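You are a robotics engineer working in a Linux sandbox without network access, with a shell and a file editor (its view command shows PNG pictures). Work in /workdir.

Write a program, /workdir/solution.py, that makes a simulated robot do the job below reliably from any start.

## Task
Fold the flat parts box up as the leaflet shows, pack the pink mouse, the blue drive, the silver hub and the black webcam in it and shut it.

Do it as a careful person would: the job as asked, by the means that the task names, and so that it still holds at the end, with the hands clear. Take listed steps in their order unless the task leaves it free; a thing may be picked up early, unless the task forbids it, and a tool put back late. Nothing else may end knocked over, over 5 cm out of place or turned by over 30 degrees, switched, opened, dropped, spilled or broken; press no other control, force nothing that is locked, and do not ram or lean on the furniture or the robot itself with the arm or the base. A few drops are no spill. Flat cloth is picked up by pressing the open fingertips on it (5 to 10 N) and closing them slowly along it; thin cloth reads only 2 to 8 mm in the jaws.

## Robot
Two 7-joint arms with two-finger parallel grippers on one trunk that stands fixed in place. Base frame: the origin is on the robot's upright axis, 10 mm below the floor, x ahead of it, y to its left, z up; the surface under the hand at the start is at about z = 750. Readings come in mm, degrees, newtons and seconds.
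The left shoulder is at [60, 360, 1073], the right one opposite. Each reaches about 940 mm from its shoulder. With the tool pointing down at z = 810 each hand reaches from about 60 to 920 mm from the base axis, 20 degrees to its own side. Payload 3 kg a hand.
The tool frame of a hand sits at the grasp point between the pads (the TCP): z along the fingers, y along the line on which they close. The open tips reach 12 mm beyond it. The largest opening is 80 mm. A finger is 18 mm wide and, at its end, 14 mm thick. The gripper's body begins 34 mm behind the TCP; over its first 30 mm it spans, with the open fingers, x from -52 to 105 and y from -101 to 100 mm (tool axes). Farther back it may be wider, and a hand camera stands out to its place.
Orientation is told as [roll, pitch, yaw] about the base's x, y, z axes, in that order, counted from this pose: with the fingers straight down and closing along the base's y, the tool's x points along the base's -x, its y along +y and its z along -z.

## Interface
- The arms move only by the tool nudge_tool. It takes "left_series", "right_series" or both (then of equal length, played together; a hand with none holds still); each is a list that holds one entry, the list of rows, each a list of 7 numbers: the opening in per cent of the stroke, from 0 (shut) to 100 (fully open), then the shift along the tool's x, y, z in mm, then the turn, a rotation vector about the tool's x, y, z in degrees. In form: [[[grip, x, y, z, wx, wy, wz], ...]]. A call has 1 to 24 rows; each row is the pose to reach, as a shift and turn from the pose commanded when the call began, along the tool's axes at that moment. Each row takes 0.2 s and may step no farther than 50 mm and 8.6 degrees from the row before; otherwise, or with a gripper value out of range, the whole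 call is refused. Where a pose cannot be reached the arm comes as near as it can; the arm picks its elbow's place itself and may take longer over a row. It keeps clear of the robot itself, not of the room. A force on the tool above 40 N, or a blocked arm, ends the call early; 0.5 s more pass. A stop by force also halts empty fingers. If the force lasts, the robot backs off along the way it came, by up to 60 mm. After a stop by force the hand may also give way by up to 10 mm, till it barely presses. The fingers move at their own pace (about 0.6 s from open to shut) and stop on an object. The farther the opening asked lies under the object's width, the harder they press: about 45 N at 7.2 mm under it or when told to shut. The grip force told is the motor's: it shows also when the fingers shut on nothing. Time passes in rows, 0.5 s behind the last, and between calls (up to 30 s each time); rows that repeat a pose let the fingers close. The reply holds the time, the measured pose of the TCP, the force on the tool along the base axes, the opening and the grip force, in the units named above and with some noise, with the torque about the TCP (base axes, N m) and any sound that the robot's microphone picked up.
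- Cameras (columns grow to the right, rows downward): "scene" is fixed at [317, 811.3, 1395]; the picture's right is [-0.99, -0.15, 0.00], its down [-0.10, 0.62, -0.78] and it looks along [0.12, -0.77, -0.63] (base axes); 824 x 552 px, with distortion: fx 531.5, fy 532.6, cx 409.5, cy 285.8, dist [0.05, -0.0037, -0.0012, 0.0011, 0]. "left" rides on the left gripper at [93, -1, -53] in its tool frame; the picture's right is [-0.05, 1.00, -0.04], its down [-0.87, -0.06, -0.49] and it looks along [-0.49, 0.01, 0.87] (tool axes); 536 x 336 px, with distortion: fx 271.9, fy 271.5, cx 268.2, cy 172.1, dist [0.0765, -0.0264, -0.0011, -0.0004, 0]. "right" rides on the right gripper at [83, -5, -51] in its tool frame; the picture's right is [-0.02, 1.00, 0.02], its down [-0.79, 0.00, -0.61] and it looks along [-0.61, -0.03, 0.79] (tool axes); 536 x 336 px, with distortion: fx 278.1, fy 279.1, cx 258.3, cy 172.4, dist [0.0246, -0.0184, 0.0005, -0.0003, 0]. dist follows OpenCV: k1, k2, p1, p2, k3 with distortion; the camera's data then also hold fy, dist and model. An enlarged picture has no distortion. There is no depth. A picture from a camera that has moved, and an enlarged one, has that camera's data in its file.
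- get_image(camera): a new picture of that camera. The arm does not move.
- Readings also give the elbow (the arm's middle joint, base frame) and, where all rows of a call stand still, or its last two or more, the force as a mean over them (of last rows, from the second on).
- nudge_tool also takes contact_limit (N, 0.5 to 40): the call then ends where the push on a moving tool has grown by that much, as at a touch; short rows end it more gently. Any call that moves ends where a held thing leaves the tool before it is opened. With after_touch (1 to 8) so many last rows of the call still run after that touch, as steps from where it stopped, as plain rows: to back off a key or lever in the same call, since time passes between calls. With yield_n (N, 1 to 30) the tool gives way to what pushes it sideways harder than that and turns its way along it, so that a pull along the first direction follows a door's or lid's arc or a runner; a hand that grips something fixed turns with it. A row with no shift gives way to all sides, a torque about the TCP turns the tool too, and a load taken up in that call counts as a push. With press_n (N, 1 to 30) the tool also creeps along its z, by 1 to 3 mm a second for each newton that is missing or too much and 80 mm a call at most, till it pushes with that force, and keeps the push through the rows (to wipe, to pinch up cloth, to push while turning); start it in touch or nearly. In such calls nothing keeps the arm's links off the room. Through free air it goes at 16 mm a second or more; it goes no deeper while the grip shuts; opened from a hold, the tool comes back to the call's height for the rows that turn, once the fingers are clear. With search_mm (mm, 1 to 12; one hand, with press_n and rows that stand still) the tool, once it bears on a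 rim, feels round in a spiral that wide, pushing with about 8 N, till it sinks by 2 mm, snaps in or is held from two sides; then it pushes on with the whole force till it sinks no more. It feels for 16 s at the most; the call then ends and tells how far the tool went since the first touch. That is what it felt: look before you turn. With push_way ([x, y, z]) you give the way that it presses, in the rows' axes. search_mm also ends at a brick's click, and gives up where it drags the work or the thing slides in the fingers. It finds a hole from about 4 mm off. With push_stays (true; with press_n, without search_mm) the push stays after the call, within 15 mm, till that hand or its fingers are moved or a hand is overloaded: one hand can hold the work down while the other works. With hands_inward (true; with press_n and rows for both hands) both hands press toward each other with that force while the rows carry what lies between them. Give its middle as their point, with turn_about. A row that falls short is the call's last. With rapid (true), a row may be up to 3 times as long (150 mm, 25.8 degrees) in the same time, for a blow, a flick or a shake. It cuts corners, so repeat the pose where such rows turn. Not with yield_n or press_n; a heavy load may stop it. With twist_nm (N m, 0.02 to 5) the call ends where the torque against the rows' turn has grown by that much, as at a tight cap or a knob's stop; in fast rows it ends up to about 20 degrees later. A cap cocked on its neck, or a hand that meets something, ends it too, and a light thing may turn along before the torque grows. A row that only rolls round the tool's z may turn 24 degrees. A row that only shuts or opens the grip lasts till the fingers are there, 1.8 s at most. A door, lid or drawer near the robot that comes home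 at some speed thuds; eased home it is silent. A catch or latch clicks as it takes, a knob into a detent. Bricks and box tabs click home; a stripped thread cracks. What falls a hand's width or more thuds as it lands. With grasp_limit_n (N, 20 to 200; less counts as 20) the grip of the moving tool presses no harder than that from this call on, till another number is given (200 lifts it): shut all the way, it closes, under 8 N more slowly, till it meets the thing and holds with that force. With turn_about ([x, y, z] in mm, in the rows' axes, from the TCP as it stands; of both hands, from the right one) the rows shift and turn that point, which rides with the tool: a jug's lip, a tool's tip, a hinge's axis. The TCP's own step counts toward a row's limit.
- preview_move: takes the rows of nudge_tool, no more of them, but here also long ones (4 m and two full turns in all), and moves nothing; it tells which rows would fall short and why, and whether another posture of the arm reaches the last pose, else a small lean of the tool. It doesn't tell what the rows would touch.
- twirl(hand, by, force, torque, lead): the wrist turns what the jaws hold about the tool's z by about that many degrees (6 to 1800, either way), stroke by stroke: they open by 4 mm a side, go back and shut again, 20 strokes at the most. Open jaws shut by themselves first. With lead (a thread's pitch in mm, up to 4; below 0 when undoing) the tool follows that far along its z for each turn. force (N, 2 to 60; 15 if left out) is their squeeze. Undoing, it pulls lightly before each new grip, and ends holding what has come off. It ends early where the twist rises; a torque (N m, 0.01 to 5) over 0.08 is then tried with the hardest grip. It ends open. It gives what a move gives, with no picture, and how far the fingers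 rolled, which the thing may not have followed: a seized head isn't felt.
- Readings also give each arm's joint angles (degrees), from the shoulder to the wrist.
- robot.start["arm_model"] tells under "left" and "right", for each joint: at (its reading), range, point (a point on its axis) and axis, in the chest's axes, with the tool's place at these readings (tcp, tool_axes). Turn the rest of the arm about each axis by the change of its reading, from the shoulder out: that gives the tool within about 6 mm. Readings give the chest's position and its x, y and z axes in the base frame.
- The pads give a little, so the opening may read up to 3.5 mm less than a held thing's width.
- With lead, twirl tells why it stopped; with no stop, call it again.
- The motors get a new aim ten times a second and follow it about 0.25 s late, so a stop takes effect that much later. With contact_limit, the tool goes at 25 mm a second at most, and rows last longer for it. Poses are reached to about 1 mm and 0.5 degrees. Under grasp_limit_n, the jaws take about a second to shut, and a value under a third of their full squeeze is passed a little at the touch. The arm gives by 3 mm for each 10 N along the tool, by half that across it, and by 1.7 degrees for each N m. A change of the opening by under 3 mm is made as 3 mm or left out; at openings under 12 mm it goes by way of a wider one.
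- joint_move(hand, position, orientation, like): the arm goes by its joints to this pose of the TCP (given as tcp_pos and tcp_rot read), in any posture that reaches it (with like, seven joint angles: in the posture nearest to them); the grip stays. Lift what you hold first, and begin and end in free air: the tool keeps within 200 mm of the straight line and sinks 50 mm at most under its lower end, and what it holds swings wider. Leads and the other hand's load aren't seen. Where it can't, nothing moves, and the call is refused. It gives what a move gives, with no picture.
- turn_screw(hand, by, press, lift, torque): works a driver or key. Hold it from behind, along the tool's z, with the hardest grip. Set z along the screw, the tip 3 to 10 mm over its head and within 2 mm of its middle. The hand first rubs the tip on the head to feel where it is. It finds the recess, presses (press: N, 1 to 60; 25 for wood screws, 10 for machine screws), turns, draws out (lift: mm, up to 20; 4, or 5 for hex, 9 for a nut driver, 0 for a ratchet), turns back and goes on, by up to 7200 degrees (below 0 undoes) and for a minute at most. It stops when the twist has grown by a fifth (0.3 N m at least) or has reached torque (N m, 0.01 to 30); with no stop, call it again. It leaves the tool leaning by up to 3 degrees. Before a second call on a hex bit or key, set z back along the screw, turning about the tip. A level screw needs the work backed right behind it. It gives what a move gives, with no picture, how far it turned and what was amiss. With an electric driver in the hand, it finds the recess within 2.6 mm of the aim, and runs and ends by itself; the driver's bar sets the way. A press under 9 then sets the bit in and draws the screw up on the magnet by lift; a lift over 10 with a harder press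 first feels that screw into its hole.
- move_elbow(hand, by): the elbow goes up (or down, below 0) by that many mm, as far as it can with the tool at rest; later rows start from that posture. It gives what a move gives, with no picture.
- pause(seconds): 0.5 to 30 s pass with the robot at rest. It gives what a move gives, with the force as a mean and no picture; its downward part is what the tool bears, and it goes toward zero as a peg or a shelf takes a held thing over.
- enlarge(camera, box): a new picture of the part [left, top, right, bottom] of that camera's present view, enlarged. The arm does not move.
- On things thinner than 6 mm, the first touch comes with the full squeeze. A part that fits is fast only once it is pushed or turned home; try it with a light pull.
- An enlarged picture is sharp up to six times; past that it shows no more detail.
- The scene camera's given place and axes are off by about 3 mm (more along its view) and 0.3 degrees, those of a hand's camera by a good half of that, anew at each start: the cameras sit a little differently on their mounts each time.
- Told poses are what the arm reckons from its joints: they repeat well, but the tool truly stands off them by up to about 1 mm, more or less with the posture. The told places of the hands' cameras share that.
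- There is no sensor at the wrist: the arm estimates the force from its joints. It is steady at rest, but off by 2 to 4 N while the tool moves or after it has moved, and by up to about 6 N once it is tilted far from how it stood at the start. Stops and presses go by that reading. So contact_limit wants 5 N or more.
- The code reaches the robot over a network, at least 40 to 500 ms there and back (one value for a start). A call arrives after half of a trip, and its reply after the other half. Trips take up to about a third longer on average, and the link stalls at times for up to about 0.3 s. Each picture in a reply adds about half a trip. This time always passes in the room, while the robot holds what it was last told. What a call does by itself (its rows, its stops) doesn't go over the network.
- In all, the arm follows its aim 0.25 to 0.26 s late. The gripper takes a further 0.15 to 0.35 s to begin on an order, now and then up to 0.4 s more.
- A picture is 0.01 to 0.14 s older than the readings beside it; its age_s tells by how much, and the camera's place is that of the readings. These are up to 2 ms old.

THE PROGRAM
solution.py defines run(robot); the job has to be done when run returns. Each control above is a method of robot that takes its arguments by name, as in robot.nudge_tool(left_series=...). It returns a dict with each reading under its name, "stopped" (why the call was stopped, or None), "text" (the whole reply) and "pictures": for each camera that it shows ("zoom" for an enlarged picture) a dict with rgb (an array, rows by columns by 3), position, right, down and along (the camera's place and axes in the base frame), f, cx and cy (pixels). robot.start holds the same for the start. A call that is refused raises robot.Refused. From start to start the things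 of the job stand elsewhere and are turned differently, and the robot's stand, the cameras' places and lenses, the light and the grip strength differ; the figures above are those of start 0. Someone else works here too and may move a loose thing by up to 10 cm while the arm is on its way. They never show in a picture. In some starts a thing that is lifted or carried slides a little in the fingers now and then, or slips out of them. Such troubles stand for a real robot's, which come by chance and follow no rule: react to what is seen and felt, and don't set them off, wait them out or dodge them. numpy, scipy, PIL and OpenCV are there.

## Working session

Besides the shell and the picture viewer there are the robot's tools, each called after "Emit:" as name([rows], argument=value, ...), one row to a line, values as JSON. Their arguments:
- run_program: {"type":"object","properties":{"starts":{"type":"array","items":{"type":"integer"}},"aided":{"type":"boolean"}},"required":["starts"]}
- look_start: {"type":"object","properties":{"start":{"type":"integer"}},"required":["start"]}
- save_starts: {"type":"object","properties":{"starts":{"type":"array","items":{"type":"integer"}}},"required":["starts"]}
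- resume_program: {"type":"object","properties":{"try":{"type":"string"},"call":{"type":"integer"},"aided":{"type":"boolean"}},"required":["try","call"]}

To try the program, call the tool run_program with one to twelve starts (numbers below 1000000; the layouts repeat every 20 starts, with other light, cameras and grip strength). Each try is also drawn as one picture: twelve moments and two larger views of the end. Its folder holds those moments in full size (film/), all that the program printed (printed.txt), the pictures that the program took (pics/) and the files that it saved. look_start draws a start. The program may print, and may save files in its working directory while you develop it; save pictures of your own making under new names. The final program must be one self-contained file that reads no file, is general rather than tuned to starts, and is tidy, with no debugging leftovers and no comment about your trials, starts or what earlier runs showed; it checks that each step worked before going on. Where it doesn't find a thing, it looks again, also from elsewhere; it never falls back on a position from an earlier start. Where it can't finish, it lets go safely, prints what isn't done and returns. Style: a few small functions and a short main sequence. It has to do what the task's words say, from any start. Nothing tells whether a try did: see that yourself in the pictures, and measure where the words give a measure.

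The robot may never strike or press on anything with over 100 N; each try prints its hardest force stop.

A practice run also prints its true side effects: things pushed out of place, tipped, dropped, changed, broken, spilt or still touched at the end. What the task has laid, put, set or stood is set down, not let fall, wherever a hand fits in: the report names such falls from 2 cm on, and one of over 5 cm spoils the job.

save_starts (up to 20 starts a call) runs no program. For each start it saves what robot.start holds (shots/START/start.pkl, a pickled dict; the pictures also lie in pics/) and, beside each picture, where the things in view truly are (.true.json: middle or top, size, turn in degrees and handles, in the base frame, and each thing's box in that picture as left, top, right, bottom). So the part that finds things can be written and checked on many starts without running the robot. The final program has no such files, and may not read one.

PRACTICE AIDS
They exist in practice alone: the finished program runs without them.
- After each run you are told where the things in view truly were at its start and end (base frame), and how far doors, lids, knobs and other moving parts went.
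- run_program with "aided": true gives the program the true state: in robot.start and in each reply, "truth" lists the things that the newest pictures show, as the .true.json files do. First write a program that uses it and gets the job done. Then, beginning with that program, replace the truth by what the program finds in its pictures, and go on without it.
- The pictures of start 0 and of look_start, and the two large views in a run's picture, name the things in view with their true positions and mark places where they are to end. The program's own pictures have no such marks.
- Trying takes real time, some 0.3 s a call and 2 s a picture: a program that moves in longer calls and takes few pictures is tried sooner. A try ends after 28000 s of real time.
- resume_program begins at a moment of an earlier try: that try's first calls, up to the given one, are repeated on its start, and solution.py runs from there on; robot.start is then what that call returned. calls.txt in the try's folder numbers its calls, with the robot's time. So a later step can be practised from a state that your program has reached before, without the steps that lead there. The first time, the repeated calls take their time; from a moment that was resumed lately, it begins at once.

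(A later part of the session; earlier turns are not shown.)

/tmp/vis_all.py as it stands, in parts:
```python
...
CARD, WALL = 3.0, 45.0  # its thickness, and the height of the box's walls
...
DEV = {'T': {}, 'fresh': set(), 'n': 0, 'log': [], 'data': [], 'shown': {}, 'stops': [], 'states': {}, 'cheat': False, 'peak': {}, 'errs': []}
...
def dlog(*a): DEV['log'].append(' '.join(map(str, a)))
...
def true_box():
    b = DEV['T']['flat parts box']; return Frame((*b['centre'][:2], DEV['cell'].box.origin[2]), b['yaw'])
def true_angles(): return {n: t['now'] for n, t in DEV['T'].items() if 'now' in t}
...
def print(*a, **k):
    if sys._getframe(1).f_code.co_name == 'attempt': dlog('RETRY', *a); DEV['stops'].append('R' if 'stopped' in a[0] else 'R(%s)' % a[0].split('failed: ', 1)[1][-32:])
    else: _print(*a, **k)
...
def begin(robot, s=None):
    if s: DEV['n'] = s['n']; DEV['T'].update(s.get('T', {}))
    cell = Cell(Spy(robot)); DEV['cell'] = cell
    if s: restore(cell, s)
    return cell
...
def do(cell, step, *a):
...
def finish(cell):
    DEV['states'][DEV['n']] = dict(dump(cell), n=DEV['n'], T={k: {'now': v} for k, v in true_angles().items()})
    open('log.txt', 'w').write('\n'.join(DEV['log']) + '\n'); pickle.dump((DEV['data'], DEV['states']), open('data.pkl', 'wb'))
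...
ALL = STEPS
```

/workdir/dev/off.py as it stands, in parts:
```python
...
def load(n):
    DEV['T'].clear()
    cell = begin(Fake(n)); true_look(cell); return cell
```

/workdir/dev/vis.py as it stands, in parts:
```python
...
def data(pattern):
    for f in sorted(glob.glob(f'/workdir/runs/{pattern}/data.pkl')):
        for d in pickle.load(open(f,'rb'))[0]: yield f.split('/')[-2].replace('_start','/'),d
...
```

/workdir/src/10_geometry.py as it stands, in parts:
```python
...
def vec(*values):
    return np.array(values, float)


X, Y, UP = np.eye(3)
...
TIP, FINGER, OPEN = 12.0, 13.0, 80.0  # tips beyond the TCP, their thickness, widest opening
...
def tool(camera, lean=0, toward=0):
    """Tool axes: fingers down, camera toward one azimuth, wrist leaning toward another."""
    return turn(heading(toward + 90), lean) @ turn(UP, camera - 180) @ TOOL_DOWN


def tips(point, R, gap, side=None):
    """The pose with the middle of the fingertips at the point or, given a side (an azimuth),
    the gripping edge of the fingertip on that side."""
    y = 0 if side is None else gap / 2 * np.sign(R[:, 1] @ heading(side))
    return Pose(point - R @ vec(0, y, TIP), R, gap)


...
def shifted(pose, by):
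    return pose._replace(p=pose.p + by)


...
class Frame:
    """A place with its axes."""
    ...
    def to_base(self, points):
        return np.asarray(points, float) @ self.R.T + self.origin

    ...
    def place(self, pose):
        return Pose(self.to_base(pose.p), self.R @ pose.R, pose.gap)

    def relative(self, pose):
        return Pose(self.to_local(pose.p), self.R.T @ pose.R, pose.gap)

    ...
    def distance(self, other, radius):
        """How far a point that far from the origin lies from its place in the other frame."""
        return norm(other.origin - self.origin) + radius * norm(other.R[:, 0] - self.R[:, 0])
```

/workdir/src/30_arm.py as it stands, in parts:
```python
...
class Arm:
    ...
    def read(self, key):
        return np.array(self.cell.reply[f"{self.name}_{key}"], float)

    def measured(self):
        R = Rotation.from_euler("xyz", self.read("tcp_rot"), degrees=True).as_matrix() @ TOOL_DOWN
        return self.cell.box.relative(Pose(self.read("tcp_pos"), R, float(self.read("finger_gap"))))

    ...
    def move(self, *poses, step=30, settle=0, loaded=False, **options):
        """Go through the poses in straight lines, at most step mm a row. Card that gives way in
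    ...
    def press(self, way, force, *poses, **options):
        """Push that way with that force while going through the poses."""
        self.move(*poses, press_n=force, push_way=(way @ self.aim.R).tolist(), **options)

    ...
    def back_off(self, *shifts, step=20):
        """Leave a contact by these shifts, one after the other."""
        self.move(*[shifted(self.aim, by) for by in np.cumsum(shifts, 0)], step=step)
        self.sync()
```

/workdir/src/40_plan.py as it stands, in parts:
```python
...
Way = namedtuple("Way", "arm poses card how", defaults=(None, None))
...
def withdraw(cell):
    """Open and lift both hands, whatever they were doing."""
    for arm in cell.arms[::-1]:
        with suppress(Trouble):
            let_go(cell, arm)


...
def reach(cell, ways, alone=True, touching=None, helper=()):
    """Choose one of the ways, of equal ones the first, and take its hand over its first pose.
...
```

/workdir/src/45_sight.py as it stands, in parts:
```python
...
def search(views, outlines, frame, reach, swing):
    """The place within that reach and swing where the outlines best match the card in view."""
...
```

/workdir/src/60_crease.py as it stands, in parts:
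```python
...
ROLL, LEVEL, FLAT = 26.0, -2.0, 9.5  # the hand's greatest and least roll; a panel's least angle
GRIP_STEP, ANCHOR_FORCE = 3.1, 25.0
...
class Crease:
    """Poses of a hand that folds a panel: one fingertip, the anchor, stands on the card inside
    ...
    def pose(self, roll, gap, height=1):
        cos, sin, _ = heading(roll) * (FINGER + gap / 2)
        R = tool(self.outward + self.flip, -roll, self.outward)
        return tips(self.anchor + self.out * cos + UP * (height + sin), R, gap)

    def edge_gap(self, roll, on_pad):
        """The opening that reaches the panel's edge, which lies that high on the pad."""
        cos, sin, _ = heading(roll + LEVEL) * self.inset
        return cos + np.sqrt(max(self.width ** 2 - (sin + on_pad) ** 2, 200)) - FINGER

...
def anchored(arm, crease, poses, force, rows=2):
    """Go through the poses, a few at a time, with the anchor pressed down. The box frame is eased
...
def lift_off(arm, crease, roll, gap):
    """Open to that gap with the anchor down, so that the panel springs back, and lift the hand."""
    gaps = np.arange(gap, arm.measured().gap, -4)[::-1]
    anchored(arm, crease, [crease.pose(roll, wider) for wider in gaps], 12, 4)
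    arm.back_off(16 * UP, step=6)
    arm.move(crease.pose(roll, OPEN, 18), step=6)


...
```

```bash
cd /workdir && cat src/70_pack.py; cat dev/pass1.py dev/pass2.py dev/lg dev/rs dev/st dev/mk.sh
```

```text
# ---------------------------------------------------------------- packing

GRIP_HEIGHT, CARRY_HEIGHT = 4.0, 62.0


def way_to_pack(cell, name, arm, grip, slack, swing):
    """Take the thing with that grip, the fingers that much wider than it, and carry it low to its
    place in the box, turning it by about that angle."""
    place, thing = THINGS[name].place, cell.things[name]
    start, yaw = cell.box.to_local(thing.origin), thing.yaw - cell.box.yaw
    swing += half_turns_off(place.yaw - yaw - swing)
    stages = [Frame((*(start + t * (place.origin - start))[:2], CARRY_HEIGHT), yaw + t * swing)
              for t in np.linspace(0, 1, 7)]
    first = Frame(start, yaw).place(grip)._replace(gap=min(THINGS[name].size[1] + slack, OPEN))
    return Way(arm, [first, *[stage.place(grip) for stage in stages]], how=(grip, slack, swing))


def approach_thing(cell, name):
    """Take a hand over the thing, and aim anew at what its camera shows from there."""
    for _ in range(4):
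        expected = cell.things[name]
        least = half_turns_off(THINGS[name].place.yaw + cell.box.yaw - expected.yaw)
        ways = [way_to_pack(cell, name, arm, tips(vec(off, 0, GRIP_HEIGHT), tool(camera), 0), slack, swing)
                for off, slack, swing, arm, camera in product(
                    (0, 14, -14), (22, 13), (least, least - np.copysign(180, least)), cell.arms[::-1], (0, 180))]
        way = reach(cell, ways, touching=name)
        if track(cell, name, views_over(cell, way)) and expected.distance(cell.things[name], 40) < 12:
            return way_to_pack(cell, name, way.arm, *way.how)
    raise Trouble(f"the {name} is not where it seemed")


def drag_clear(cell, name):
    """Slide the thing under the fingertips away from what stands too near it."""
    def over(cameras):
        top = cell.box.to_local(cell.things[name].origin) + UP * (WALL + 15)
        return [Way(arm, [tips(top, tool(camera), 0)]) for arm, camera in product(cell.arms, cameras)]

    def room_along(shift):
        return sum(cdist((own + t * shift)[:, :2], near[:, :2]).min(1).clip(max=35).sum() for t in (0.5, 1))

    way = reach(cell, over((180, -90, 90)))
    if not track(cell, name, views_over(cell, way)):
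        return
    own = cell.box.to_local(cell.things[name].to_base(square_grid(0.5, 0.25) * THINGS[name].size)).reshape(-1, 3)
    near = np.vstack([standing_edges(cell.angles), cell.box.to_local(thing_points(cell, but=name))])
    descend(cell, way.arm, over([azimuth(way.poses[0].R[:, 0])])[0].poses[0], contact_limit=10)
    way.arm.lower(GRIP_HEIGHT, step=2)
    way.arm.drag(max((26 * heading(angle) for angle in range(0, 360, 15)), key=room_along))


def grip_thing(arm, name):
    arm.grip(0, grasp_limit_n=25)
    if not 0.65 < arm.measured().gap / THINGS[name].size[1] < 1.2:
        raise Trouble(f"the {name} is not in the fingers")


def set_down(arm):
    """Lower what the hand holds till it stands, and open a little."""
    arm.lower(GRIP_HEIGHT + 2, step=4)
    arm.grip(arm.measured().gap + 6)


def misplacement(cell, name):
    """How far the thing is from its place in the box."""
    return norm((cell.box.to_local(cell.things[name].origin) - THINGS[name].place.origin)[:2])


def look_into_box(cell):
    """Find the box and what is in it."""
    nearest_first = sorted(cell.arms, key=lambda arm: norm(arm.aim.p))
    ways = [Way(arm, [tips(UP * safe_height(cell) + 40 * heading(camera), tool(camera), OPEN)])
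            for arm, camera in product(nearest_first, (-90, 180, 0))]
    inside = [name for name, thing in cell.things.items() if norm(cell.box.to_local(thing.origin)) < 120]
    views = views_over(cell, reach(cell, ways))
    look(cell, views)
    for name in inside:
        track(cell, name, views)


def taken_along(thing, start, end):
    """Where a thing is on the table after the hand that holds it went from one pose to the other."""
    R = end.R @ start.R.T
    x, y, _ = end.p + R @ (thing.origin - start.p)
    return Frame((x, y, thing.origin[2]), thing.yaw + azimuth(R[:, 0]))


def carry_in(cell, name):
    try:
        arm, (grip, *carried), *_ = approach_thing(cell, name)
        descend(cell, arm, grip, contact_limit=10)
    except Trouble:
        drag_clear(cell, name)
        raise
    grip_thing(arm, name)
    try:
        arm.move(*carried, settle=1, loaded=True)
    finally:
        cell.things[name] = taken_along(cell.things[name], cell.box.place(grip), arm.commanded)
        grip_thing(arm, name)
        set_down(arm)


def pack(cell, name):
    try:
        carry_in(cell, name)
    finally:
        withdraw(cell)
        look_into_box(cell)
    if misplacement(cell, name) > 14:
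        raise Trouble(f"the {name} is not in its place")


import glob, re, sys
for path in sorted(glob.glob('runs/%s/log.txt' % sys.argv[1])):
    step = ''; seq = []; look = ''
    for l in open(path):
        if l.startswith('====='): step = l.split()[-1]
        if ' LOOK ' in l: look = l
        m = re.match(r'#(\d+) roll_edge l (\S+) ln(\d+) F(\S+) g([\d.]+):(\d+)N(.*)', l)
        if m: seq.append(m)
        elif l.startswith('#') and seq:
            if seq[0][3] == '2' and float(seq[0][2].split(',')[2]) < 3.6 and len(seq) > 6 and int(seq[-1][3]) < 23:
                ang = [re.search(r' %s=(-?\d+)' % step, s[7]) for s in seq]; top = max([int(a[1]) for a in ang if a] + [0])
                box = re.search(r'box(\S+)', seq[0][7])
                print(path.split('/')[1][:11].replace('start', ''), step, seq[0][1], 'top', top, box[1] if box else '-', 'Fz0', seq[0][4].split(',')[2], ' '.join('%s:%s' % (s[5], s[6]) for s in seq[1:]))
            seq = []
import glob, re, sys
for path in sorted(glob.glob('runs/%s/log.txt' % sys.argv[1])):
    step = ''; seq = []; look = ''
    for l in open(path):
        if l.startswith('====='): step = l.split()[-1]
        m = re.match(r'#(\d+) (roll_edge|bend_over) l (\S+) ln(\d+) F(\S+) g([\d.]+):(\d+)N(.*)', l)
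        if m: seq.append(m)
        elif l.startswith('#') and seq:
            if re.fullmatch(sys.argv[2], step) and (int(seq[-1][4]) >= 23 or len(sys.argv) > 3):
                def a(s):
                    x = re.search(r' %s=(-?\d+)' % step, s[8]); return '(%s)' % x[1] if x else ''
                out = []
                for k, s in enumerate(seq[2:], 2): out.append(('| ' if s[2] != seq[k - 1][2] else '') + '%.0f:%s%s' % (float(s[6]), s[7], a(s)))
                print(path.split('/')[1][:11].replace('start', ''), step, seq[0][1], re.search(r': (-?\d+)}', look)[1], ' '.join(out))
            seq = []
        if ' LOOK ' in l: look = l
#!/bin/bash
# lg run start from to
sed -n "/^#$3 /,/^#$4 /p" /workdir/runs/$(printf %03d $((10#$1)))_start$2/log.txt | grep -v "${5:-NOTHING}" | cut -c1-140
#!/bin/bash
# rs run start call 'todo expr'
/workdir/dev/mk.sh <<F
S = $(/workdir/dev/st $1 $2 $3)
def run(robot): steps(robot, $4, S)
F
#!/usr/bin/env python3
"""st run start call: the saved state as a literal"""
import sys,pickle,json
r,s,n=sys.argv[1:4]; d=pickle.load(open(f'/workdir/runs/{int(r):03d}_start{s}/data.pkl','rb'))[1][int(n)]
print(repr(json.loads(json.dumps(d))))
#!/bin/bash
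cat /workdir/src/*.py /workdir/dev/hooks.py - > /workdir/solution.py
```

```bash
cd /workdir && tail -5 runs/115_start60/summary.txt | cut -c1-400; dev/lg 115 60 923 985
```

```text
@849 pack pm epm(1,-0,-89),1,pm(0,1,90) 
@868 pack bd ebd(1,-1,-1),1,pm(-2,2,90),bd(2,-3,2) 
@886 pack sh esh(-1,0,2),1,pm(-2,1,90),bd(-0,-4,2),sh(-2,2,-1) 
@905 pack bw ebw(-3,3,1),1,pm(-2,1,90),bd(-0,-4,2),sh(-2,2,-1),bw(-3,3,1) 
@923 shut bw=52 f=37 lbe=97 lw=88 l=50 rw=89 e1,1rw-12l-59f+19,1l-11f+61,1l-10f+61,1l-9f+61 R(the lid springs back) #982 swing_lid 47 N  R #1000 swing_lid 54 N  R #1018 swing_lid 58 N  R FAIL the left arm stopped in row 24 (left hand): the force on the tool pass
#923 LOOK True {} 
===== shut
#924 reach r -0,-71,230 ln0 F-1,-2,-2 g79.8:0N 
   way 0 of 1
#926 views_ove r -0,-71,153 ln0 F-0,-0,-1 g79.8:0N 
#927 LOOK True {'bw': 22, 'l': 0, 'f': 62} 
#928 descend r -0,-71,151 ln30 F-1,-0,1 g79.8:0N 
#929 descend r -0,-71,151 ln30 F-0,-1,1 g79.8:0N 
#930 descend r -0,-71,77 ln30 F-0,-3,-1 g79.8:0N 
#931 descend r 0,-71,52 ln30 F-0,-1,4 g79.6:0N 
#932 swing_lid r -0,-70,52 ln30 F-3,-2,20 g79.6:0N 
#933 reach l -0,295,152 ln20 F0,-2,0 g80.1:0N 
   way 0 of 1
#934 descend l -1,295,152 ln20 F0,-1,1 g69.9:0N 
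#935 descend l -1,295,152 ln20 F0,-1,1 g69.9:0N 
#936 descend l -0,296,79 ln20 F2,-2,-1 g69.9:0N 
#937 descend l -0,296,54 ln20 F1,0,-1 g69.9:0N 
#938 swing_lid l -1,106,176 ln20 F0,2,-0 g69.9:0N box-1,-1,+0.3 f=49 iw=89 l=8
#939 swing_lid l -1,8,140 ln20 F1,2,1 g69.9:0N box-1,-1,+0.3 l=40
#940 swing_lid r -1,-111,55 ln30 F-0,-0,-1 g79.8:0N box-1,-1,+0.3 bw=91
#941 swing_lid l 0,12,98 ln20 F0,-1,2 g69.9:0N box-1,-1,+0.3 l=55
#942 tuck_flap r 1,-115,150 ln22 F0,-2,-2 g79.8:0N box-1,-2,+0.3 lbe=90 rbe=90
#943 tuck_flap r 1,-65,103 ln22 F-1,-4,1 g79.8:0N bw=84 f=96 l=64
#944 tuck_flap r 1,-66,94 ln22 F-0,-2,2 g79.8:0N box-0,+2,+0.3 l=68
#945 tuck_flap l -0,8,93 ln20 F-2,2,2 g69.9:0N box-0,+2,+0.3 f=94
#946 tuck_flap r 1,-69,83 ln22 F0,-2,2 g79.8:0N box-1,+4,+0.3 f=92 l=70
#947 tuck_flap l -0,5,89 ln20 F-0,0,2 g69.9:0N box+0,+4,+0.3 f=90
#948 tuck_flap r 1,-71,73 ln22 F2,-2,2 g79.6:0N box-1,+10,+0.3 f=82 l=74
#949 tuck_flap l -0,1,83 ln20 F1,-0,1 g69.9:0N box-1,+10,+0.3 bw=86 f=80
#950 tuck_flap r 1,-73,63 ln22 F1,-2,2 g79.8:0N box-1,+10,+0.3 l=78
#951 tuck_flap l 0,-2,77 ln20 F1,-1,1 g69.9:0N box+0,+11,+0.3
#952 tuck_flap r 1,-74,58 ln22 F1,-2,2 g79.8:0N box+0,+11,+0.3 l=80
#953 tuck_flap l 0,-4,73 ln20 F-1,0,6 g69.9:0N box+0,+11,+0.3 f=76
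#954 tuck_flap r 1,-74,58 ln22 F-0,-3,1 g79.8:0N box+0,+11,+0.3
#955 tuck_flap l 0,-4,72 ln20 F-7,6,27 g69.9:0N box+0,+11,+0.3
#956 tuck_flap r 0,-114,58 ln22 F1,-1,-1 g79.8:0N box+0,+11,+0.3 bw=89 f=54 l=85
#957 tuck_flap l -0,-9,56 ln20 F-4,-1,9 g69.9:0N box+0,+11,+0.3 f=30 l=87
#958 tuck_flap l -0,-9,53 ln20 F-5,1,14 g69.9:0N box+0,+11,+0.3 f=1 l=90
#959 rise l -0,-9,225 ln20 F0,1,0 g69.9:0N box+0,+11,+0.3 f=25 l=52
#960 rise r 0,-115,110 ln22 F2,-2,-1 g79.8:0N box+0,+11,+0.3
#961 stand_by r 189,-642,280 ln0 F0,-2,1 g79.8:0N box+0,+11,+0.3
#962 reach l 1,5,230 ln0 F0,-0,-0 g69.9:0N box+0,+11,+0.3
   way 0 of 4
#964 views_ove l 0,5,111 ln1 F0,-1,3 g80.1:0N box+0,+11,+0.3 f=81 l=93
#965 LOOK True {'l': 34} 
RETRY shut failed: the lid springs back
#966 rise l 1,-6,231 ln0 F-0,0,-3 g80.1:0N f=37 l=51
#967 stand_by l -154,328,280 ln0 F0,-0,-0 g80.1:0N bw=29 lbe=87 rbe=88
#968 reach r 1,-71,233 ln0 F1,-2,2 g79.8:0N 
   way 0 of 1
#970 views_ove r 1,-71,233 ln0 F1,-2,2 g79.8:0N 
#971 LOOK True {'bw': 33, 'l': 40, 'f': 98} 
#972 descend r 0,-71,218 ln30 F-1,-2,1 g79.8:0N 
#973 descend r 0,-71,218 ln30 F-0,-2,1 g79.8:0N 
#974 descend r 0,-71,78 ln30 F-1,-1,-1 g79.8:0N 
#975 descend r 1,-72,52 ln30 F-2,-2,2 g79.6:0N 
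#976 swing_lid r 0,-71,52 ln30 F-3,-3,18 g79.6:0N 
#977 reach l 0,208,218 ln20 F-1,-0,-0 g80.1:0N 
   way 0 of 1
#978 descend l -0,208,218 ln20 F-1,-0,-1 g69.9:0N 
#979 descend l -0,208,218 ln20 F-1,0,-1 g69.9:0N 
#980 descend l -0,208,175 ln20 F-1,-2,1 g69.9:0N 
#981 descend l -0,209,150 ln20 F1,-0,0 g69.9:0N 
#982 swing_lid l 1,20,171 ln19 F0,0,-1 g70.2:0N box+1,-3,+0.3 f=50 l=70
   !! stopped in row 24 (left hand): 47 N 
RETRY shut failed: the left arm stopped in row 24 (left hand): the force on the tool passed its limit at 47 N (the readings are from after t
#983 rise r 1,-71,221 ln30 F-0,-2,-0 g79.8:0N box+1,-2,+0.3 bw=51 f=40 lbe=95 lw=89 rbe=94
#984 rise l 1,21,220 ln19 F-1,-2,-0 g69.9:0N box+1,-3,+0.3 f=37 lbe=87 l=50
#985 stand_by l -155,327,280 ln0 F1,0,-1 g69.9:0N box+1,-3,+0.3
```

```bash
cd /workdir && for s in 60 56 64 73 75 77; do echo "-- $s"; grep -E "crease_panel|raise_back|shut" runs/115_start$s/summary.txt | cut -c1-150; done
```

```text
-- 60
@28 crease_panel rs rs=68 e1:0,1:5,0:17,1:35,1:68 #46 roll_edge 40 N  R 
@442 raise_back_w bw=28 e3,2 
@481 crease_panel rw bw=11 rw=93 e2:1,2:1,2:17,2:41,3:93 #497 roll_edge 44 N  R 
@578 crease_panel lw lw=91 e2:1,4:17,3:18,3rw-10:18,2rw-9:40,2lw+9:91 #636 roll_edge 50 N  R #656 roll_edge 47 N  R 
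@693 crease_panel f f=63 e1:1,1:1,4:16,2:22,2:22,1:44,2:63 #776 roll_edge 49 N  R 
@831 raise_back_w bw=20 e2,2 
@923 shut bw=52 f=37 lbe=97 lw=88 l=50 rw=89 e1,1rw-12l-59f+19,1l-11f+61,1l-10f+61,1l-9f+61 R(the lid springs back) #982 swing_lid 47 N  R #1000 swing
-- 56
@26 crease_panel rs rs=59 e4rs-7:0,2:0,2:13,2:14,1:30,2:59 #39 roll_edge 40 N  R #76 roll_edge 40 N  R 
@450 raise_back_w bw=29 e3,2 
@489 crease_panel rw bw=11 rw=88 e3:1,2:18,3:41,2:88 
@571 crease_panel lw lw=91 e2:0,2:17,2:37,2:91 
@653 crease_panel f f=55 e2:1,2:14,2:35,4:55 
@726 raise_back_w bw=18 e2,1 
@821 shut bw=54 f=51 lbe=101 lw=86 l=51 e2,1l-43f+18,1f+47,1l-31f+47,1l-32f+47 R(the lid springs back) #880 swing_lid 55 N  R #898 swing_lid 48 N  R #
-- 64
@35 crease_panel rs rs=73 e2:0,0:14,1:31,1:42,2:42,1:42,1:42,1:73 #102 roll_edge 46 N  R #120 roll_edge 43 N  R #138 roll_edge 41 N  R #155 roll_edge 
@500 raise_back_w bw=29 e1,1 
@539 crease_panel rw bw=11 rw=92 e1:1,1:18,1:38,2rw+8:92 
@621 crease_panel lw lw=93 e2:0,1:18,2:42,2:93 
@701 crease_panel f f=67 e1:1,3:17,3:40,2:67 
@776 raise_back_w bw=30 e3,1 
@893 shut bw=87 f=84 lbe=89 l=95 e1,2 
-- 73
@28 crease_panel rs rs=65 e3:0,1:14,1:30,2:65 
@422 raise_back_w bw=29 e1,1 
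@461 crease_panel rw bw=11 rw=91 e2:1,2:17,2:40,3:91 
@544 crease_panel lw lw=93 e2:1,3:17,3:40,2:93 
@623 crease_panel f f=64 e1:1,1:17,1:40,1:64 
@698 raise_back_w bw=18 e1,1 
@789 shut bw=87 f=84 lbe=89 l=95 e1,1 
-- 75
@28 crease_panel rs rs=67 e3:0,1:0,2:0,2:0,1:14,2:32,1:67 #44 roll_edge 40 N  R #61 roll_edge 42 N  R #77 roll_edge 47 N  R 
@470 raise_back_w bw=30 e2,1 
@509 crease_panel rw bw=11 rw=94 e1:1,1:18,2:42,1:94 
@590 crease_panel lw lw=93 e1:0,1:18,1:42,2:93 
@669 crease_panel f f=70 e2:1,1:18,1:42,3f+6:70 
@743 raise_back_w bw=18 e2,1 
@839 shut bw=87 f=84 lbe=89 l=95 e0,1 
-- 77
@28 crease_panel rs rs=64 e0:0,1:14,1:31,0:64 
@424 raise_back_w bw=26 e3ls-18lfe-33,2ls-18 
@462 crease_panel rw rw=86 e1ls-18rw-7:1,1ls-18:16,2ls-18:35,3ls-18:86 
@549 crease_panel lw lw=98 e2ls-18lfe-33:1,3ls-17lfe-33:16,2ls-17lfe-33:37,3ls-17lfe-33:98 
@632 crease_panel f f=64 e3ls-17:1,2ls-17:17,3ls-17:36,2ls-17:64 
@706 raise_back_w bw=22 e3ls-17lfe-33,0ls-17 
@800 shut bw=87 f=84 lbe=89 l=95 e1ls-17lfe-33,2 
```

```bash
cd /workdir && for s in 56 64 73 75 77; do echo "-- $s"; grep -E "tuck_flap" runs/115_start$s/log.txt | head -17 | cut -d' ' -f3,4,6,8- | tr '\n' '|' ; echo; done; for d in runs/11[34]_start*; do echo "-- $d";  grep -E "tuck_flap" $d/log.txt | head -17 | cut -d' ' -f3,4,6,8- | tr '\n' '|' ; echo; done
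```

```text
-- 56
r -0,-116,150 F-0,-1,-1 lbe=90 rbe=90|r 0,-65,104 F0,-5,1 bw=86 f=95 l=62|r 1,-65,95 F-1,-2,2 box-1,+12,-0.5 f=73 l=69|l 0,8,93 F-0,2,4 box-1,+12,-0.5 bw=84 f=71|r 0,-69,85 F-1,-1,2 box-1,+12,-0.5 l=73|l -0,4,87 F-0,4,3 box-1,+12,-0.5 f=69|r 0,-71,74 F-0,-2,3 box-1,+13,-0.5 l=76|l -0,0,82 F-1,2,2 box-1,+15,-0.5 f=65|r 0,-73,65 F-1,-2,4 box-1,+15,-0.5 bw=86 l=79|l 0,-2,77 F-1,4,2 box-1,+16,-0.5|r 0,-74,59 F-1,-2,4 box-1,+16,-0.5|l 0,-4,70 F-1,2,3 box-1,+16,-0.5 f=57 l=82|r 0,-73,59 F-1,-1,3 box-1,+16,-0.5|l 0,-8,62 F-0,2,3 box-1,+16,-0.5 bw=88 f=53 l=85|r 0,-113,59 F0,1,1 box-1,+16,-0.5|l 0,-10,56 F-2,2,11 box-1,+16,-0.5 f=30 l=86|l 0,-10,54 F-2,2,14 box-1,+16,-0.5 f=17|
-- 64
r 0,-116,150 F-1,1,-3 lbe=90 rbe=90|r 1,-65,104 F1,-1,0 bw=88 f=99 l=59|r 0,-66,93 F1,-0,-1 f=104|l -0,8,92 F-1,2,1 l=63|r -0,-69,83 F-0,1,-3 f=102|l 0,4,87 F-0,2,1 f=105 l=66|r -0,-72,73 F-0,0,-2 f=103|l 0,1,82 F-0,2,2 f=105 l=69|r 1,-74,63 F-0,0,-2 f=103|l -0,-2,77 F-0,2,4 f=105 l=73|r 0,-75,58 F-1,-0,-1 |l 0,-4,71 F-1,2,2 f=104 l=77|r 0,-75,59 F-1,-1,-2 |l -0,-8,61 F-1,-0,1 box-0,+3,-0.4 f=90 l=87|r -0,-114,58 F0,2,-2 box-0,+3,-0.4|l -0,-9,53 F0,-0,1 box-0,+3,-0.4 f=87 l=92|l -0,-9,47 F-5,-1,15 box-0,+3,-0.4 f=84 l=95|
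-- 73
r -0,-115,150 F-1,-2,1 box+1,-2,-0.2 lbe=90 rbe=90|r 0,-64,104 F0,-6,1 box+2,-1,-0.2 bw=87 f=101 l=60|r 0,-66,94 F-1,-4,1 box+2,-1,-0.2 f=105|l 0,7,93 F1,2,2 box+2,-1,-0.2 l=64|r -0,-69,84 F-0,-3,0 box+2,-1,-0.2|l 0,4,87 F3,1,2 box+2,-1,-0.2 l=69|r 1,-71,74 F0,-4,-0 box+2,-1,-0.2 bw=85|l 1,1,83 F1,2,2 box+2,-1,-0.2 f=102 l=73|r -0,-73,64 F-0,-4,1 box+2,-0,-0.2|l 0,-2,77 F2,2,1 box+2,-0,-0.2 l=77|r -0,-73,59 F-0,-4,-0 box+2,-0,-0.2|l 0,-4,71 F2,2,2 box+2,+2,-0.2 f=98 l=81|r 0,-74,59 F-1,-5,-0 box+2,+2,-0.2|l 0,-7,62 F1,2,4 box+2,+4,-0.2 f=90 l=86|r -1,-114,59 F0,-2,-0 box+2,+4,-0.2|l 0,-10,53 F3,1,2 box+2,+4,-0.2 bw=87 f=88 l=92|l 0,-10,47 F-1,0,14 box+2,+4,-0.2 f=84 l=95|
-- 75
r 0,-115,150 F-1,1,-0 box+1,-2,-0.0 lbe=90 rbe=90|r 1,-64,104 F-2,-1,1 bw=88 f=104 l=59|r 0,-65,93 F-1,-2,1 f=108|l 0,8,93 F-1,2,-2 l=62|r 0,-68,83 F-1,1,1 |l 1,4,87 F-1,2,-2 l=67|r 0,-71,74 F1,-1,-0 f=105|l 0,1,82 F-2,2,-1 f=107 l=71|r 0,-72,63 F-1,-2,-1 f=105|l -0,-2,77 F-0,1,-2 l=75|r 0,-73,58 F-1,-1,-0 |l -0,-4,71 F-0,1,-0 bw=86 l=80|r 0,-74,58 F-1,-3,-0 |l -0,-8,62 F-3,1,-0 box+1,+4,-0.0 f=90 l=86|r 0,-113,59 F-0,0,0 box+1,+4,-0.0|l -0,-10,53 F1,-1,0 box+1,+4,-0.0 bw=88 f=88 l=91|l 0,-9,47 F-6,0,15 box+1,+4,-0.0 f=85 l=95|
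-- 77
r -0,-116,151 F-2,-1,-1 lbe=90|r 0,-65,104 F-1,-5,1 bw=88 f=100 l=59|r 1,-66,94 F-2,-4,1 f=104|l 0,8,93 F-1,2,-0 l=63|r 0,-69,84 F-2,-2,-0 |l -1,4,88 F-0,3,-0 l=68|r 0,-72,72 F-1,-3,-1 bw=86 f=101|l 0,1,83 F-1,2,0 f=103 l=71|r 0,-73,64 F-0,-2,-1 |l 0,-2,77 F-1,2,1 l=76|r -0,-74,58 F-1,-3,-0 f=101|l -0,-4,72 F-0,2,1 l=80|r 0,-74,59 F-1,-4,-0 box-1,+2,-0.1 f=98|l 0,-7,62 F-1,1,1 box-1,+4,-0.1 f=90 l=86|r 0,-114,58 F-2,-1,-2 box-1,+4,-0.1|l -1,-10,53 F-1,1,1 box-1,+4,-0.1 f=88 l=92|l -0,-10,47 F-5,0,15 box-1,+4,-0.1 f=84 l=95|
-- runs/113_start47

-- runs/114_start48
r -0,-116,150 F1,1,-1 lbe=90|r 0,-65,103 F1,-1,1 f=102 l=57|r 0,-66,93 F2,-1,1 f=106|l -0,7,92 F0,1,1 f=108 l=60|r 0,-69,84 F1,-0,0 f=107|l 0,4,88 F1,1,1 l=64|r -0,-72,73 F2,0,0 f=105|l 0,1,82 F-1,2,2 f=108 l=67|r 0,-74,63 F1,1,0 f=106|l 0,-2,77 F-1,1,2 f=108 l=71|r 0,-75,58 F1,-1,1 |l 1,-4,72 F0,2,2 l=75|r 0,-75,59 F1,-3,1 |l -0,-7,62 F-0,2,4 box+0,+3,+0.2 bw=86 f=90 l=86|r 0,-114,58 F2,1,-1 box+0,+3,+0.2|l 0,-9,53 F-1,0,2 box+0,+3,+0.2 f=88 l=91|l -0,-9,47 F-2,-0,15 box+0,+3,+0.2 f=85 l=95|grep: runs/113_start47/log.txt: No such file or directory
```

```bash
cd /workdir && cat > dev/spk.py <<'E'
import glob, re, sys
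for path in sorted(glob.glob('runs/%s/log.txt' % sys.argv[1])):
    step=''; seq=[]; n=0; out=[]
    for l in open(path):
        if l.startswith('====='): step=l.split()[-1]
        m=re.match(r'#(\d+) (roll_edge|bend_over|lift_off) l (\S+) ln(\d+) F(\S+) g([\d.]+):(\d+)N(.*)',l)
        if m:
            if not seq: n+=1
            seq.append(m)
        elif '!!' in l and seq and ' N' in l:
            out.append('   %s #%s %s k=%d %s | %s'%(step,seq[-1][1],seq[-1][2][:4],len(seq),re.search(r'row \d+|after|\d+ N',l)[0]+' '+re.search(r'\d+ N',l)[0],' ; '.join('ln%s F%s g%s:%s'%(s[4],s[5],s[6],s[7]) for s in seq[-3:])))
        elif l.startswith('#'): seq=[]
    print(path.split('/')[1],n,'passes',len(out),'spikes'); 
    if len(sys.argv)>2: print('\n'.join(out))
E
python3 dev/spk.py '115_*' v; python3 dev/spk.py '110_*' v | grep -v '^$'
```

```text
115_start56 14 passes 2 spikes
   rs #39 roll k=4 row 2 40 N | ln2 F-2,10,25 g73.1:0 ; ln2 F1,6,25 g71.1:4 ; ln2 F-0,1,3 g67.1:0
   rs #76 roll k=6 row 2 40 N | ln0 F3,1,11 g74.1:0 ; ln0 F5,2,11 g71.5:1 ; ln0 F3,0,4 g67.5:0
115_start60 19 passes 5 spikes
   rs #46 roll k=9 row 2 40 N | ln2 F8,2,24 g68.4:19 ; ln6 F8,1,24 g67.9:17 ; ln11 F-1,-0,4 g60.3:0
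   rw #497 roll k=7 row 2 44 N | ln2 F0,-2,26 g62.9:13 ; ln1 F3,-2,23 g62.4:18 ; ln4 F-1,-1,2 g52.3:0
   lw #636 roll k=7 row 2 50 N | ln1 F-9,-3,23 g68.4:10 ; ln4 F-9,-2,25 g66.8:13 ; ln7 F-2,-2,3 g57.2:2
   lw #656 roll k=10 row 2 47 N | ln15 F-8,-1,28 g61.1:8 ; ln20 F-9,-1,27 g56.2:5 ; ln25 F1,-1,9 g52.5:0
   f #776 roll k=8 row 2 49 N | ln5 F-6,3,26 g66.8:12 ; ln10 F-7,4,26 g63.7:10 ; ln11 F0,1,2 g54.3:2
115_start62 18 passes 4 spikes
   rs #162 roll k=7 row 1 51 N | ln5 F-2,6,23 g76.4:9 ; ln10 F-2,3,24 g71.8:12 ; ln10 F-0,1,1 g69.4:0
   rw #700 roll k=7 row 2 43 N | ln0 F-5,1,24 g67.5:8 ; ln5 F-3,-0,26 g65.1:12 ; ln6 F1,-1,3 g55.8:1
   lw #805 roll k=4 row 2 40 N | ln4 F-8,-0,20 g64.0:0 ; ln4 F-13,1,23 g61.2:0 ; ln5 F-3,0,4 g57.7:0
   lw #822 roll k=3 row 2 40 N | ln2 F-1,-0,-2 g65.9:0 ; ln2 F0,-1,0 g65.9:0 ; ln2 F1,-1,-2 g62.0:0
115_start64 16 passes 4 spikes
   rs #102 roll k=11 row 1 46 N | ln19 F2,-0,26 g60.5:9 ; ln24 F1,0,27 g53.9:6 ; ln26 F-0,1,5 g55.4:0
   rs #120 roll k=9 row 2 43 N | ln6 F-4,1,24 g68.2:1 ; ln10 F1,1,22 g62.7:0 ; ln9 F-1,1,4 g58.3:2
   rs #138 roll k=9 row 2 41 N | ln6 F-1,2,23 g67.3:0 ; ln10 F1,2,25 g62.0:0 ; ln9 F0,0,3 g57.4:2
   rs #155 roll k=8 row 2 40 N | ln7 F0,0,13 g68.0:0 ; ln6 F-0,1,24 g68.0:0 ; ln6 F2,0,5 g64.9:0
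115_start66 4 passes 1 spikes
   rs #91 roll k=10 row 1 46 N | ln18 F2,1,27 g63.7:4 ; ln24 F1,1,27 g55.7:2 ; ln26 F-3,2,3 g51.8:1
115_start69 3 passes 0 spikes

115_start72 4 passes 3 spikes
   rs #45 roll k=8 row 2 55 N | ln2 F6,1,21 g69.5:18 ; ln6 F6,1,24 g69.1:15 ; ln10 F0,1,2 g62.8:0
   rs #61 roll k=7 row 2 64 N | ln2 F1,4,24 g70.6:11 ; ln2 F5,1,18 g61.5:4 ; ln3 F3,0,0 g61.3:0
   rs #103 roll k=7 row 2 79 N | ln2 F3,2,23 g70.3:11 ; ln2 F3,0,24 g64.5:0 ; ln4 F-2,2,8 g61.9:0
115_start73 12 passes 0 spikes

115_start75 15 passes 3 spikes
   rs #44 roll k=7 row 2 40 N | ln2 F8,6,24 g67.5:15 ; ln2 F10,5,23 g67.5:15 ; ln2 F-2,2,1 g68.2:0
   rs #61 roll k=8 row 2 42 N | ln1 F5,6,26 g69.2:18 ; ln6 F7,6,25 g68.6:16 ; ln8 F1,2,2 g65.9:1
   rs #77 roll k=7 row 2 47 N | ln2 F4,7,25 g69.2:11 ; ln1 F5,2,24 g68.8:19 ; ln5 F1,0,4 g65.9:3
115_start77 12 passes 0 spikes

115_start78 11 passes 1 spikes
   f #679 roll k=10 row 2 47 N | ln15 F-5,9,28 g61.0:9 ; ln21 F-3,11,31 g56.5:6 ; ln25 F-4,8,12 g52.2:0
115_start79 3 passes 0 spikes

110_start41 13 passes 0 spikes
110_start43 13 passes 1 spikes
   rs #65 roll k=5 row 2 40 N | ln0 F-0,5,13 g77.7:1 ; ln0 F0,1,14 g74.6:2 ; ln0 F-1,-1,-1 g71.5:0
110_start44 4 passes 0 spikes
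110_start45 12 passes 0 spikes
110_start47 13 passes 0 spikes
110_start48 21 passes 1 spikes
   rs #101 roll k=9 row 2 40 N | ln2 F8,2,25 g60.3:8 ; ln7 F7,1,26 g59.2:13 ; ln11 F-0,-1,3 g54.2:0
110_start50 3 passes 0 spikes
110_start51 12 passes 0 spikes
110_start54 12 passes 1 spikes
   lw #624 roll k=10 row 2 47 N | ln15 F-9,0,29 g61.4:13 ; ln20 F-7,0,26 g57.3:6 ; ln24 F-2,-3,15 g57.9:6
110_start56 3 passes 0 spikes
```

```bash
cd /workdir && grep -E "roll_edge|LOOK|!!|lift_off|let_go" runs/115_start72/log.txt | cut -c1-100 | head -60; python3 - <<'E'
import pickle,numpy as np
for s in (72,62):
    d,st=pickle.load(open(f'/workdir/runs/115_start{s}/data.pkl','rb'))
    last=None;o=[]
    for x in d:
        b=x['T'].get('flat parts box')
        if b and x['tag'][1] and ('crease' in x['tag'][1] or 'place' in x['tag'][1]):
            v=(round(b['centre'][0]),round(b['centre'][1]),round(b['yaw']))
            if v!=last: o.append(f"{x['n']}{x['tag'][1][-3:]}{v}")
            last=v
    print(s,' '.join(o), x['state']['table'])
E
```

```text
   !! stopped in row 19 (left hand): the force on the tool changed by as much as was asked
#33 LOOK True {'rs': -1} 
#38 roll_edge l 107,-30,2 ln2 F-0,1,1 g73.1:0N box-3,+2,-0.8
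#39 roll_edge l 107,-30,1 ln2 F-9,5,27 g72.9:0N box-3,+2,-0.8
#40 roll_edge l 108,-31,1 ln2 F-6,3,26 g71.8:7N box-1,+1,-0.8
#41 roll_edge l 110,-31,1 ln2 F1,3,23 g69.9:10N box-0,+1,-0.8
#42 roll_edge l 111,-31,1 ln2 F1,3,24 g69.9:9N box+0,+1,-0.8
#43 roll_edge l 111,-31,4 ln2 F6,1,21 g69.5:18N box+0,+0,-0.8 rs=6
#44 roll_edge l 110,-32,7 ln6 F6,1,24 g69.1:15N box+0,+0,-0.8 rs=13
#45 roll_edge l 109,-32,10 ln10 F0,1,2 g62.8:0N box-2,+0,-0.8 rs=3
   !! stopped in row 2 (left hand): 55 N 
#50 LOOK True {'rs': 1} 
#55 roll_edge l 107,-30,2 ln2 F-0,1,1 g72.5:0N box-3,+2,-0.0
#56 roll_edge l 107,-30,1 ln2 F-8,4,25 g72.7:0N box-2,+2,-0.0
#57 roll_edge l 108,-30,1 ln2 F-4,4,23 g71.8:7N box-1,+2,-0.0
#58 roll_edge l 110,-31,1 ln2 F1,4,24 g70.6:11N 
#59 roll_edge l 110,-31,1 ln2 F1,4,24 g70.6:11N 
#60 roll_edge l 111,-31,4 ln2 F5,1,18 g61.5:4N box-4,+2,-1.0 rs=8
#61 roll_edge l 111,-32,6 ln3 F3,0,0 g61.3:0N box-20,+4,-3.0 rs=4
   !! stopped in row 2 (left hand): 64 N 
#66 LOOK False {'rs': 1} box-1,+1,-0.2
#70 LOOK True {'rs': 3} box-1,+1,-0.3
#75 roll_edge l 107,-30,2 ln2 F1,0,1 g73.9:0N box-2,+1,-0.3
#76 roll_edge l 107,-30,2 ln2 F-6,3,25 g73.7:0N box-2,+1,-0.3
#77 roll_edge l 109,-30,1 ln2 F-2,3,22 g72.5:9N 
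#78 roll_edge l 109,-31,1 ln2 F-4,3,26 g72.2:8N 
#79 roll_edge l 110,-31,3 ln1 F4,0,22 g71.4:16N rs=10
#80 roll_edge l 110,-31,6 ln6 F4,3,20 g70.8:17N rs=18
#81 roll_edge l 109,-31,10 ln12 F4,3,26 g62.2:0N box-7,+2,-1.3 rs=8
#82 roll_edge l 108,-31,13 ln17 F7,4,26 g61.5:0N box-7,+2,-1.3
#83 roll_edge l 107,-31,15 ln19 F9,4,27 g61.1:0N box-7,+1,-1.3
#84 lift_off l 107,-31,18 ln20 F0,-2,15 g72.5:0N box-12,+1,-1.3
#85 lift_off l 108,-31,19 ln20 F-1,-2,12 g76.6:0N box-12,+1,-1.3
#86 lift_off l 108,-30,30 ln20 F-0,1,-2 g77.5:0N box-13,+1,-1.3
#87 lift_off l 107,-30,36 ln20 F-1,1,-1 g77.5:0N box-13,+1,-1.3
#92 LOOK True {'rs': 5} box-1,+2,-0.4
#97 roll_edge l 106,-30,2 ln2 F1,-0,0 g73.5:0N box-3,+3,-0.4
#98 roll_edge l 107,-30,1 ln2 F-6,3,25 g73.5:0N box-3,+3,-0.4
#99 roll_edge l 109,-31,1 ln2 F-2,4,22 g71.4:6N box-1,+3,-0.4
#100 roll_edge l 110,-31,1 ln2 F3,2,23 g70.3:11N box-0,+2,-0.4
#101 roll_edge l 110,-31,1 ln2 F3,2,23 g70.3:11N box-0,+2,-0.4
#102 roll_edge l 110,-31,4 ln2 F3,0,24 g64.5:0N box-5,+3,-0.4 rs=10
#103 roll_edge l 109,-32,6 ln4 F-2,2,8 g61.9:0N box-20,+5,-2.4
   !! stopped in row 2 (left hand): 79 N 
#108 LOOK False {'rs': 6} box-1,+3,+0.2
72 31 rs(391, 219, 3) 48 rs(385, 219, 2) 64 rs(363, 223, -1) 90 rs(349, 225, -2) 106 rs(328, 231, -4) ([238.9380903437591, 218.27407658772782, 738.9], 9.999999999999998)
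62 29 rs(617, 100, 21) 52 rs(605, 99, 20) 75 rs(590, 95, 20) 98 rs(566, 91, 19) 126 rs(554, 88, 18) 149 rs(541, 86, 18) 165 rs(530, 84, 17) 194 rs(510, 82, 15) 520x l(554, 137, -5) 574 rw(560, 146, -15) 597 rw(551, 146, -14) 620 rw(541, 147, -13) 643 rw(529, 148, -11) 666 rw(514, 148, -9) 687 rw(507, 147, -8) 703 rw(504, 146, -7) 739 rw(499, 146, -7) 769 lw(495, 146, -7) 795 lw(481, 145, -11) 808 lw(413, 156, -23) 825 lw(430, 141, 167) ([408.68098479764603, 99.55883726930189, 737.0000913850357], -13.999999999999998)
```

```bash
cd /workdir
rm -rf old/src_115; cp -r src old/src_115
cat > /tmp/exp1.py <<'E'
def roll1(arm, crease, force, squeeze, touch, last_roll):
    arm.move(*[crease.pose(LEVEL, crease.wide - by, CARD) for by in (0, 7)], step=2, settle=2)
    anchored(arm, crease, [arm.aim] * 5, force, 5)
    arm.aim = crease.pose(LEVEL, arm.aim.gap)
    for gap in arm.aim.gap - GRIP_STEP * np.arange(1, 5):
        anchored(arm, crease, [crease.pose(LEVEL, gap + 2)._replace(gap=gap)] * 2, force)
        if arm.read("grip_force") > touch: break
    rolls = [LEVEL, *np.arange(last_roll, LEVEL + 1, -2.5)[::-1]]
    for k in range(0, len(rolls) - 1, 2):
        start, *onward = rolls[k:k + 3]
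        if k < 3 or squeeze < 5: offset = arm.measured().gap - crease.edge_gap(start, 0)
        poses, aim = [], arm.aim.gap
        for roll in onward:
            gap = crease.edge_gap(roll, 0) + offset
            aim -= GRIP_STEP * max(0, np.ceil((aim - gap + squeeze) / GRIP_STEP))
            poses.append(crease.pose(roll, gap)._replace(gap=aim))
        anchored(arm, crease, poses, force)
V = [(25, 5, 8, 44, 20), (25, 2, 6, 44, 20), (25, 2, 6, 22, 28), (18, 2, 6, 22, 28), (18, 2, 6, 44, 20)]
def run(robot):
    cell = begin(robot)
    for s in ALL[:2]: do(cell, *s)
    name = 'right side'; DEV['step'] = 'exp rs'; dlog('===== exp rs')
    ways = []
    for station, flip in product((0, 30, -30), (90, -90)):
        c = Crease(name, station, flip, 0); ways.append(Way(cell.left, [c.pose(LEVEL, c.wide), c.pose(ROLL, 40)], None, (station, flip)))
    arm, _, _, how = reach(cell, ways)
    home = true_box(); home = Frame(home.to_base((-12, 0, 0)), home.yaw); res = [[] for _ in V]
    def reset():
        cell.box = true_box(); p = tips(vec(92, how[0], 3), tool(how[1]), OPEN)
        arm.move(shifted(p, 22 * UP), settle=1); arm.move(p, step=5)
        arm.press(-UP, 10, settle=4); arm.press(-UP, 10, cell.box.relative(home.place(p)), step=3); arm.back_off(12 * UP); cell.box = true_box()
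    for n in range(4 * len(V)):
        force, squeeze, touch, inset, last = V[n % len(V)]
        try: reset()
        except Trouble as e: print('reset', str(e)[:90]); withdraw(cell); continue
        c = Crease(name, *how, 0); c.anchor = c.anchor + c.out * (c.inset - inset); c.wide -= c.inset - inset; c.inset = inset
        b = true_box(); DEV['peak'][name] = 0; stop = ''; dlog('#%d LOOK' % DEV['n'], {'V': n % len(V)})
        try:
            arm.move(c.pose(LEVEL, c.wide, 9), settle=3)
            roll1(arm, c, force, squeeze, touch, last)
            lift_off(arm, c, last, c.edge_gap(last, 0) + 6)
        except Trouble as e:
            stop = '!' + (re.search(r'(\d+) N', str(e)) or '??')[1]; arm.back_off(20 * UP)
        res[n % len(V)].append('%.0f/%.0f%s(%.0f)' % (DEV['peak'][name], true_angles()[name], stop, b.distance(true_box(), 0)))
    for v, r in zip(V, res): print(v, *r)
    finish(cell)
E
dev/mk.sh < /tmp/exp1.py
```

```text
(no output)
```

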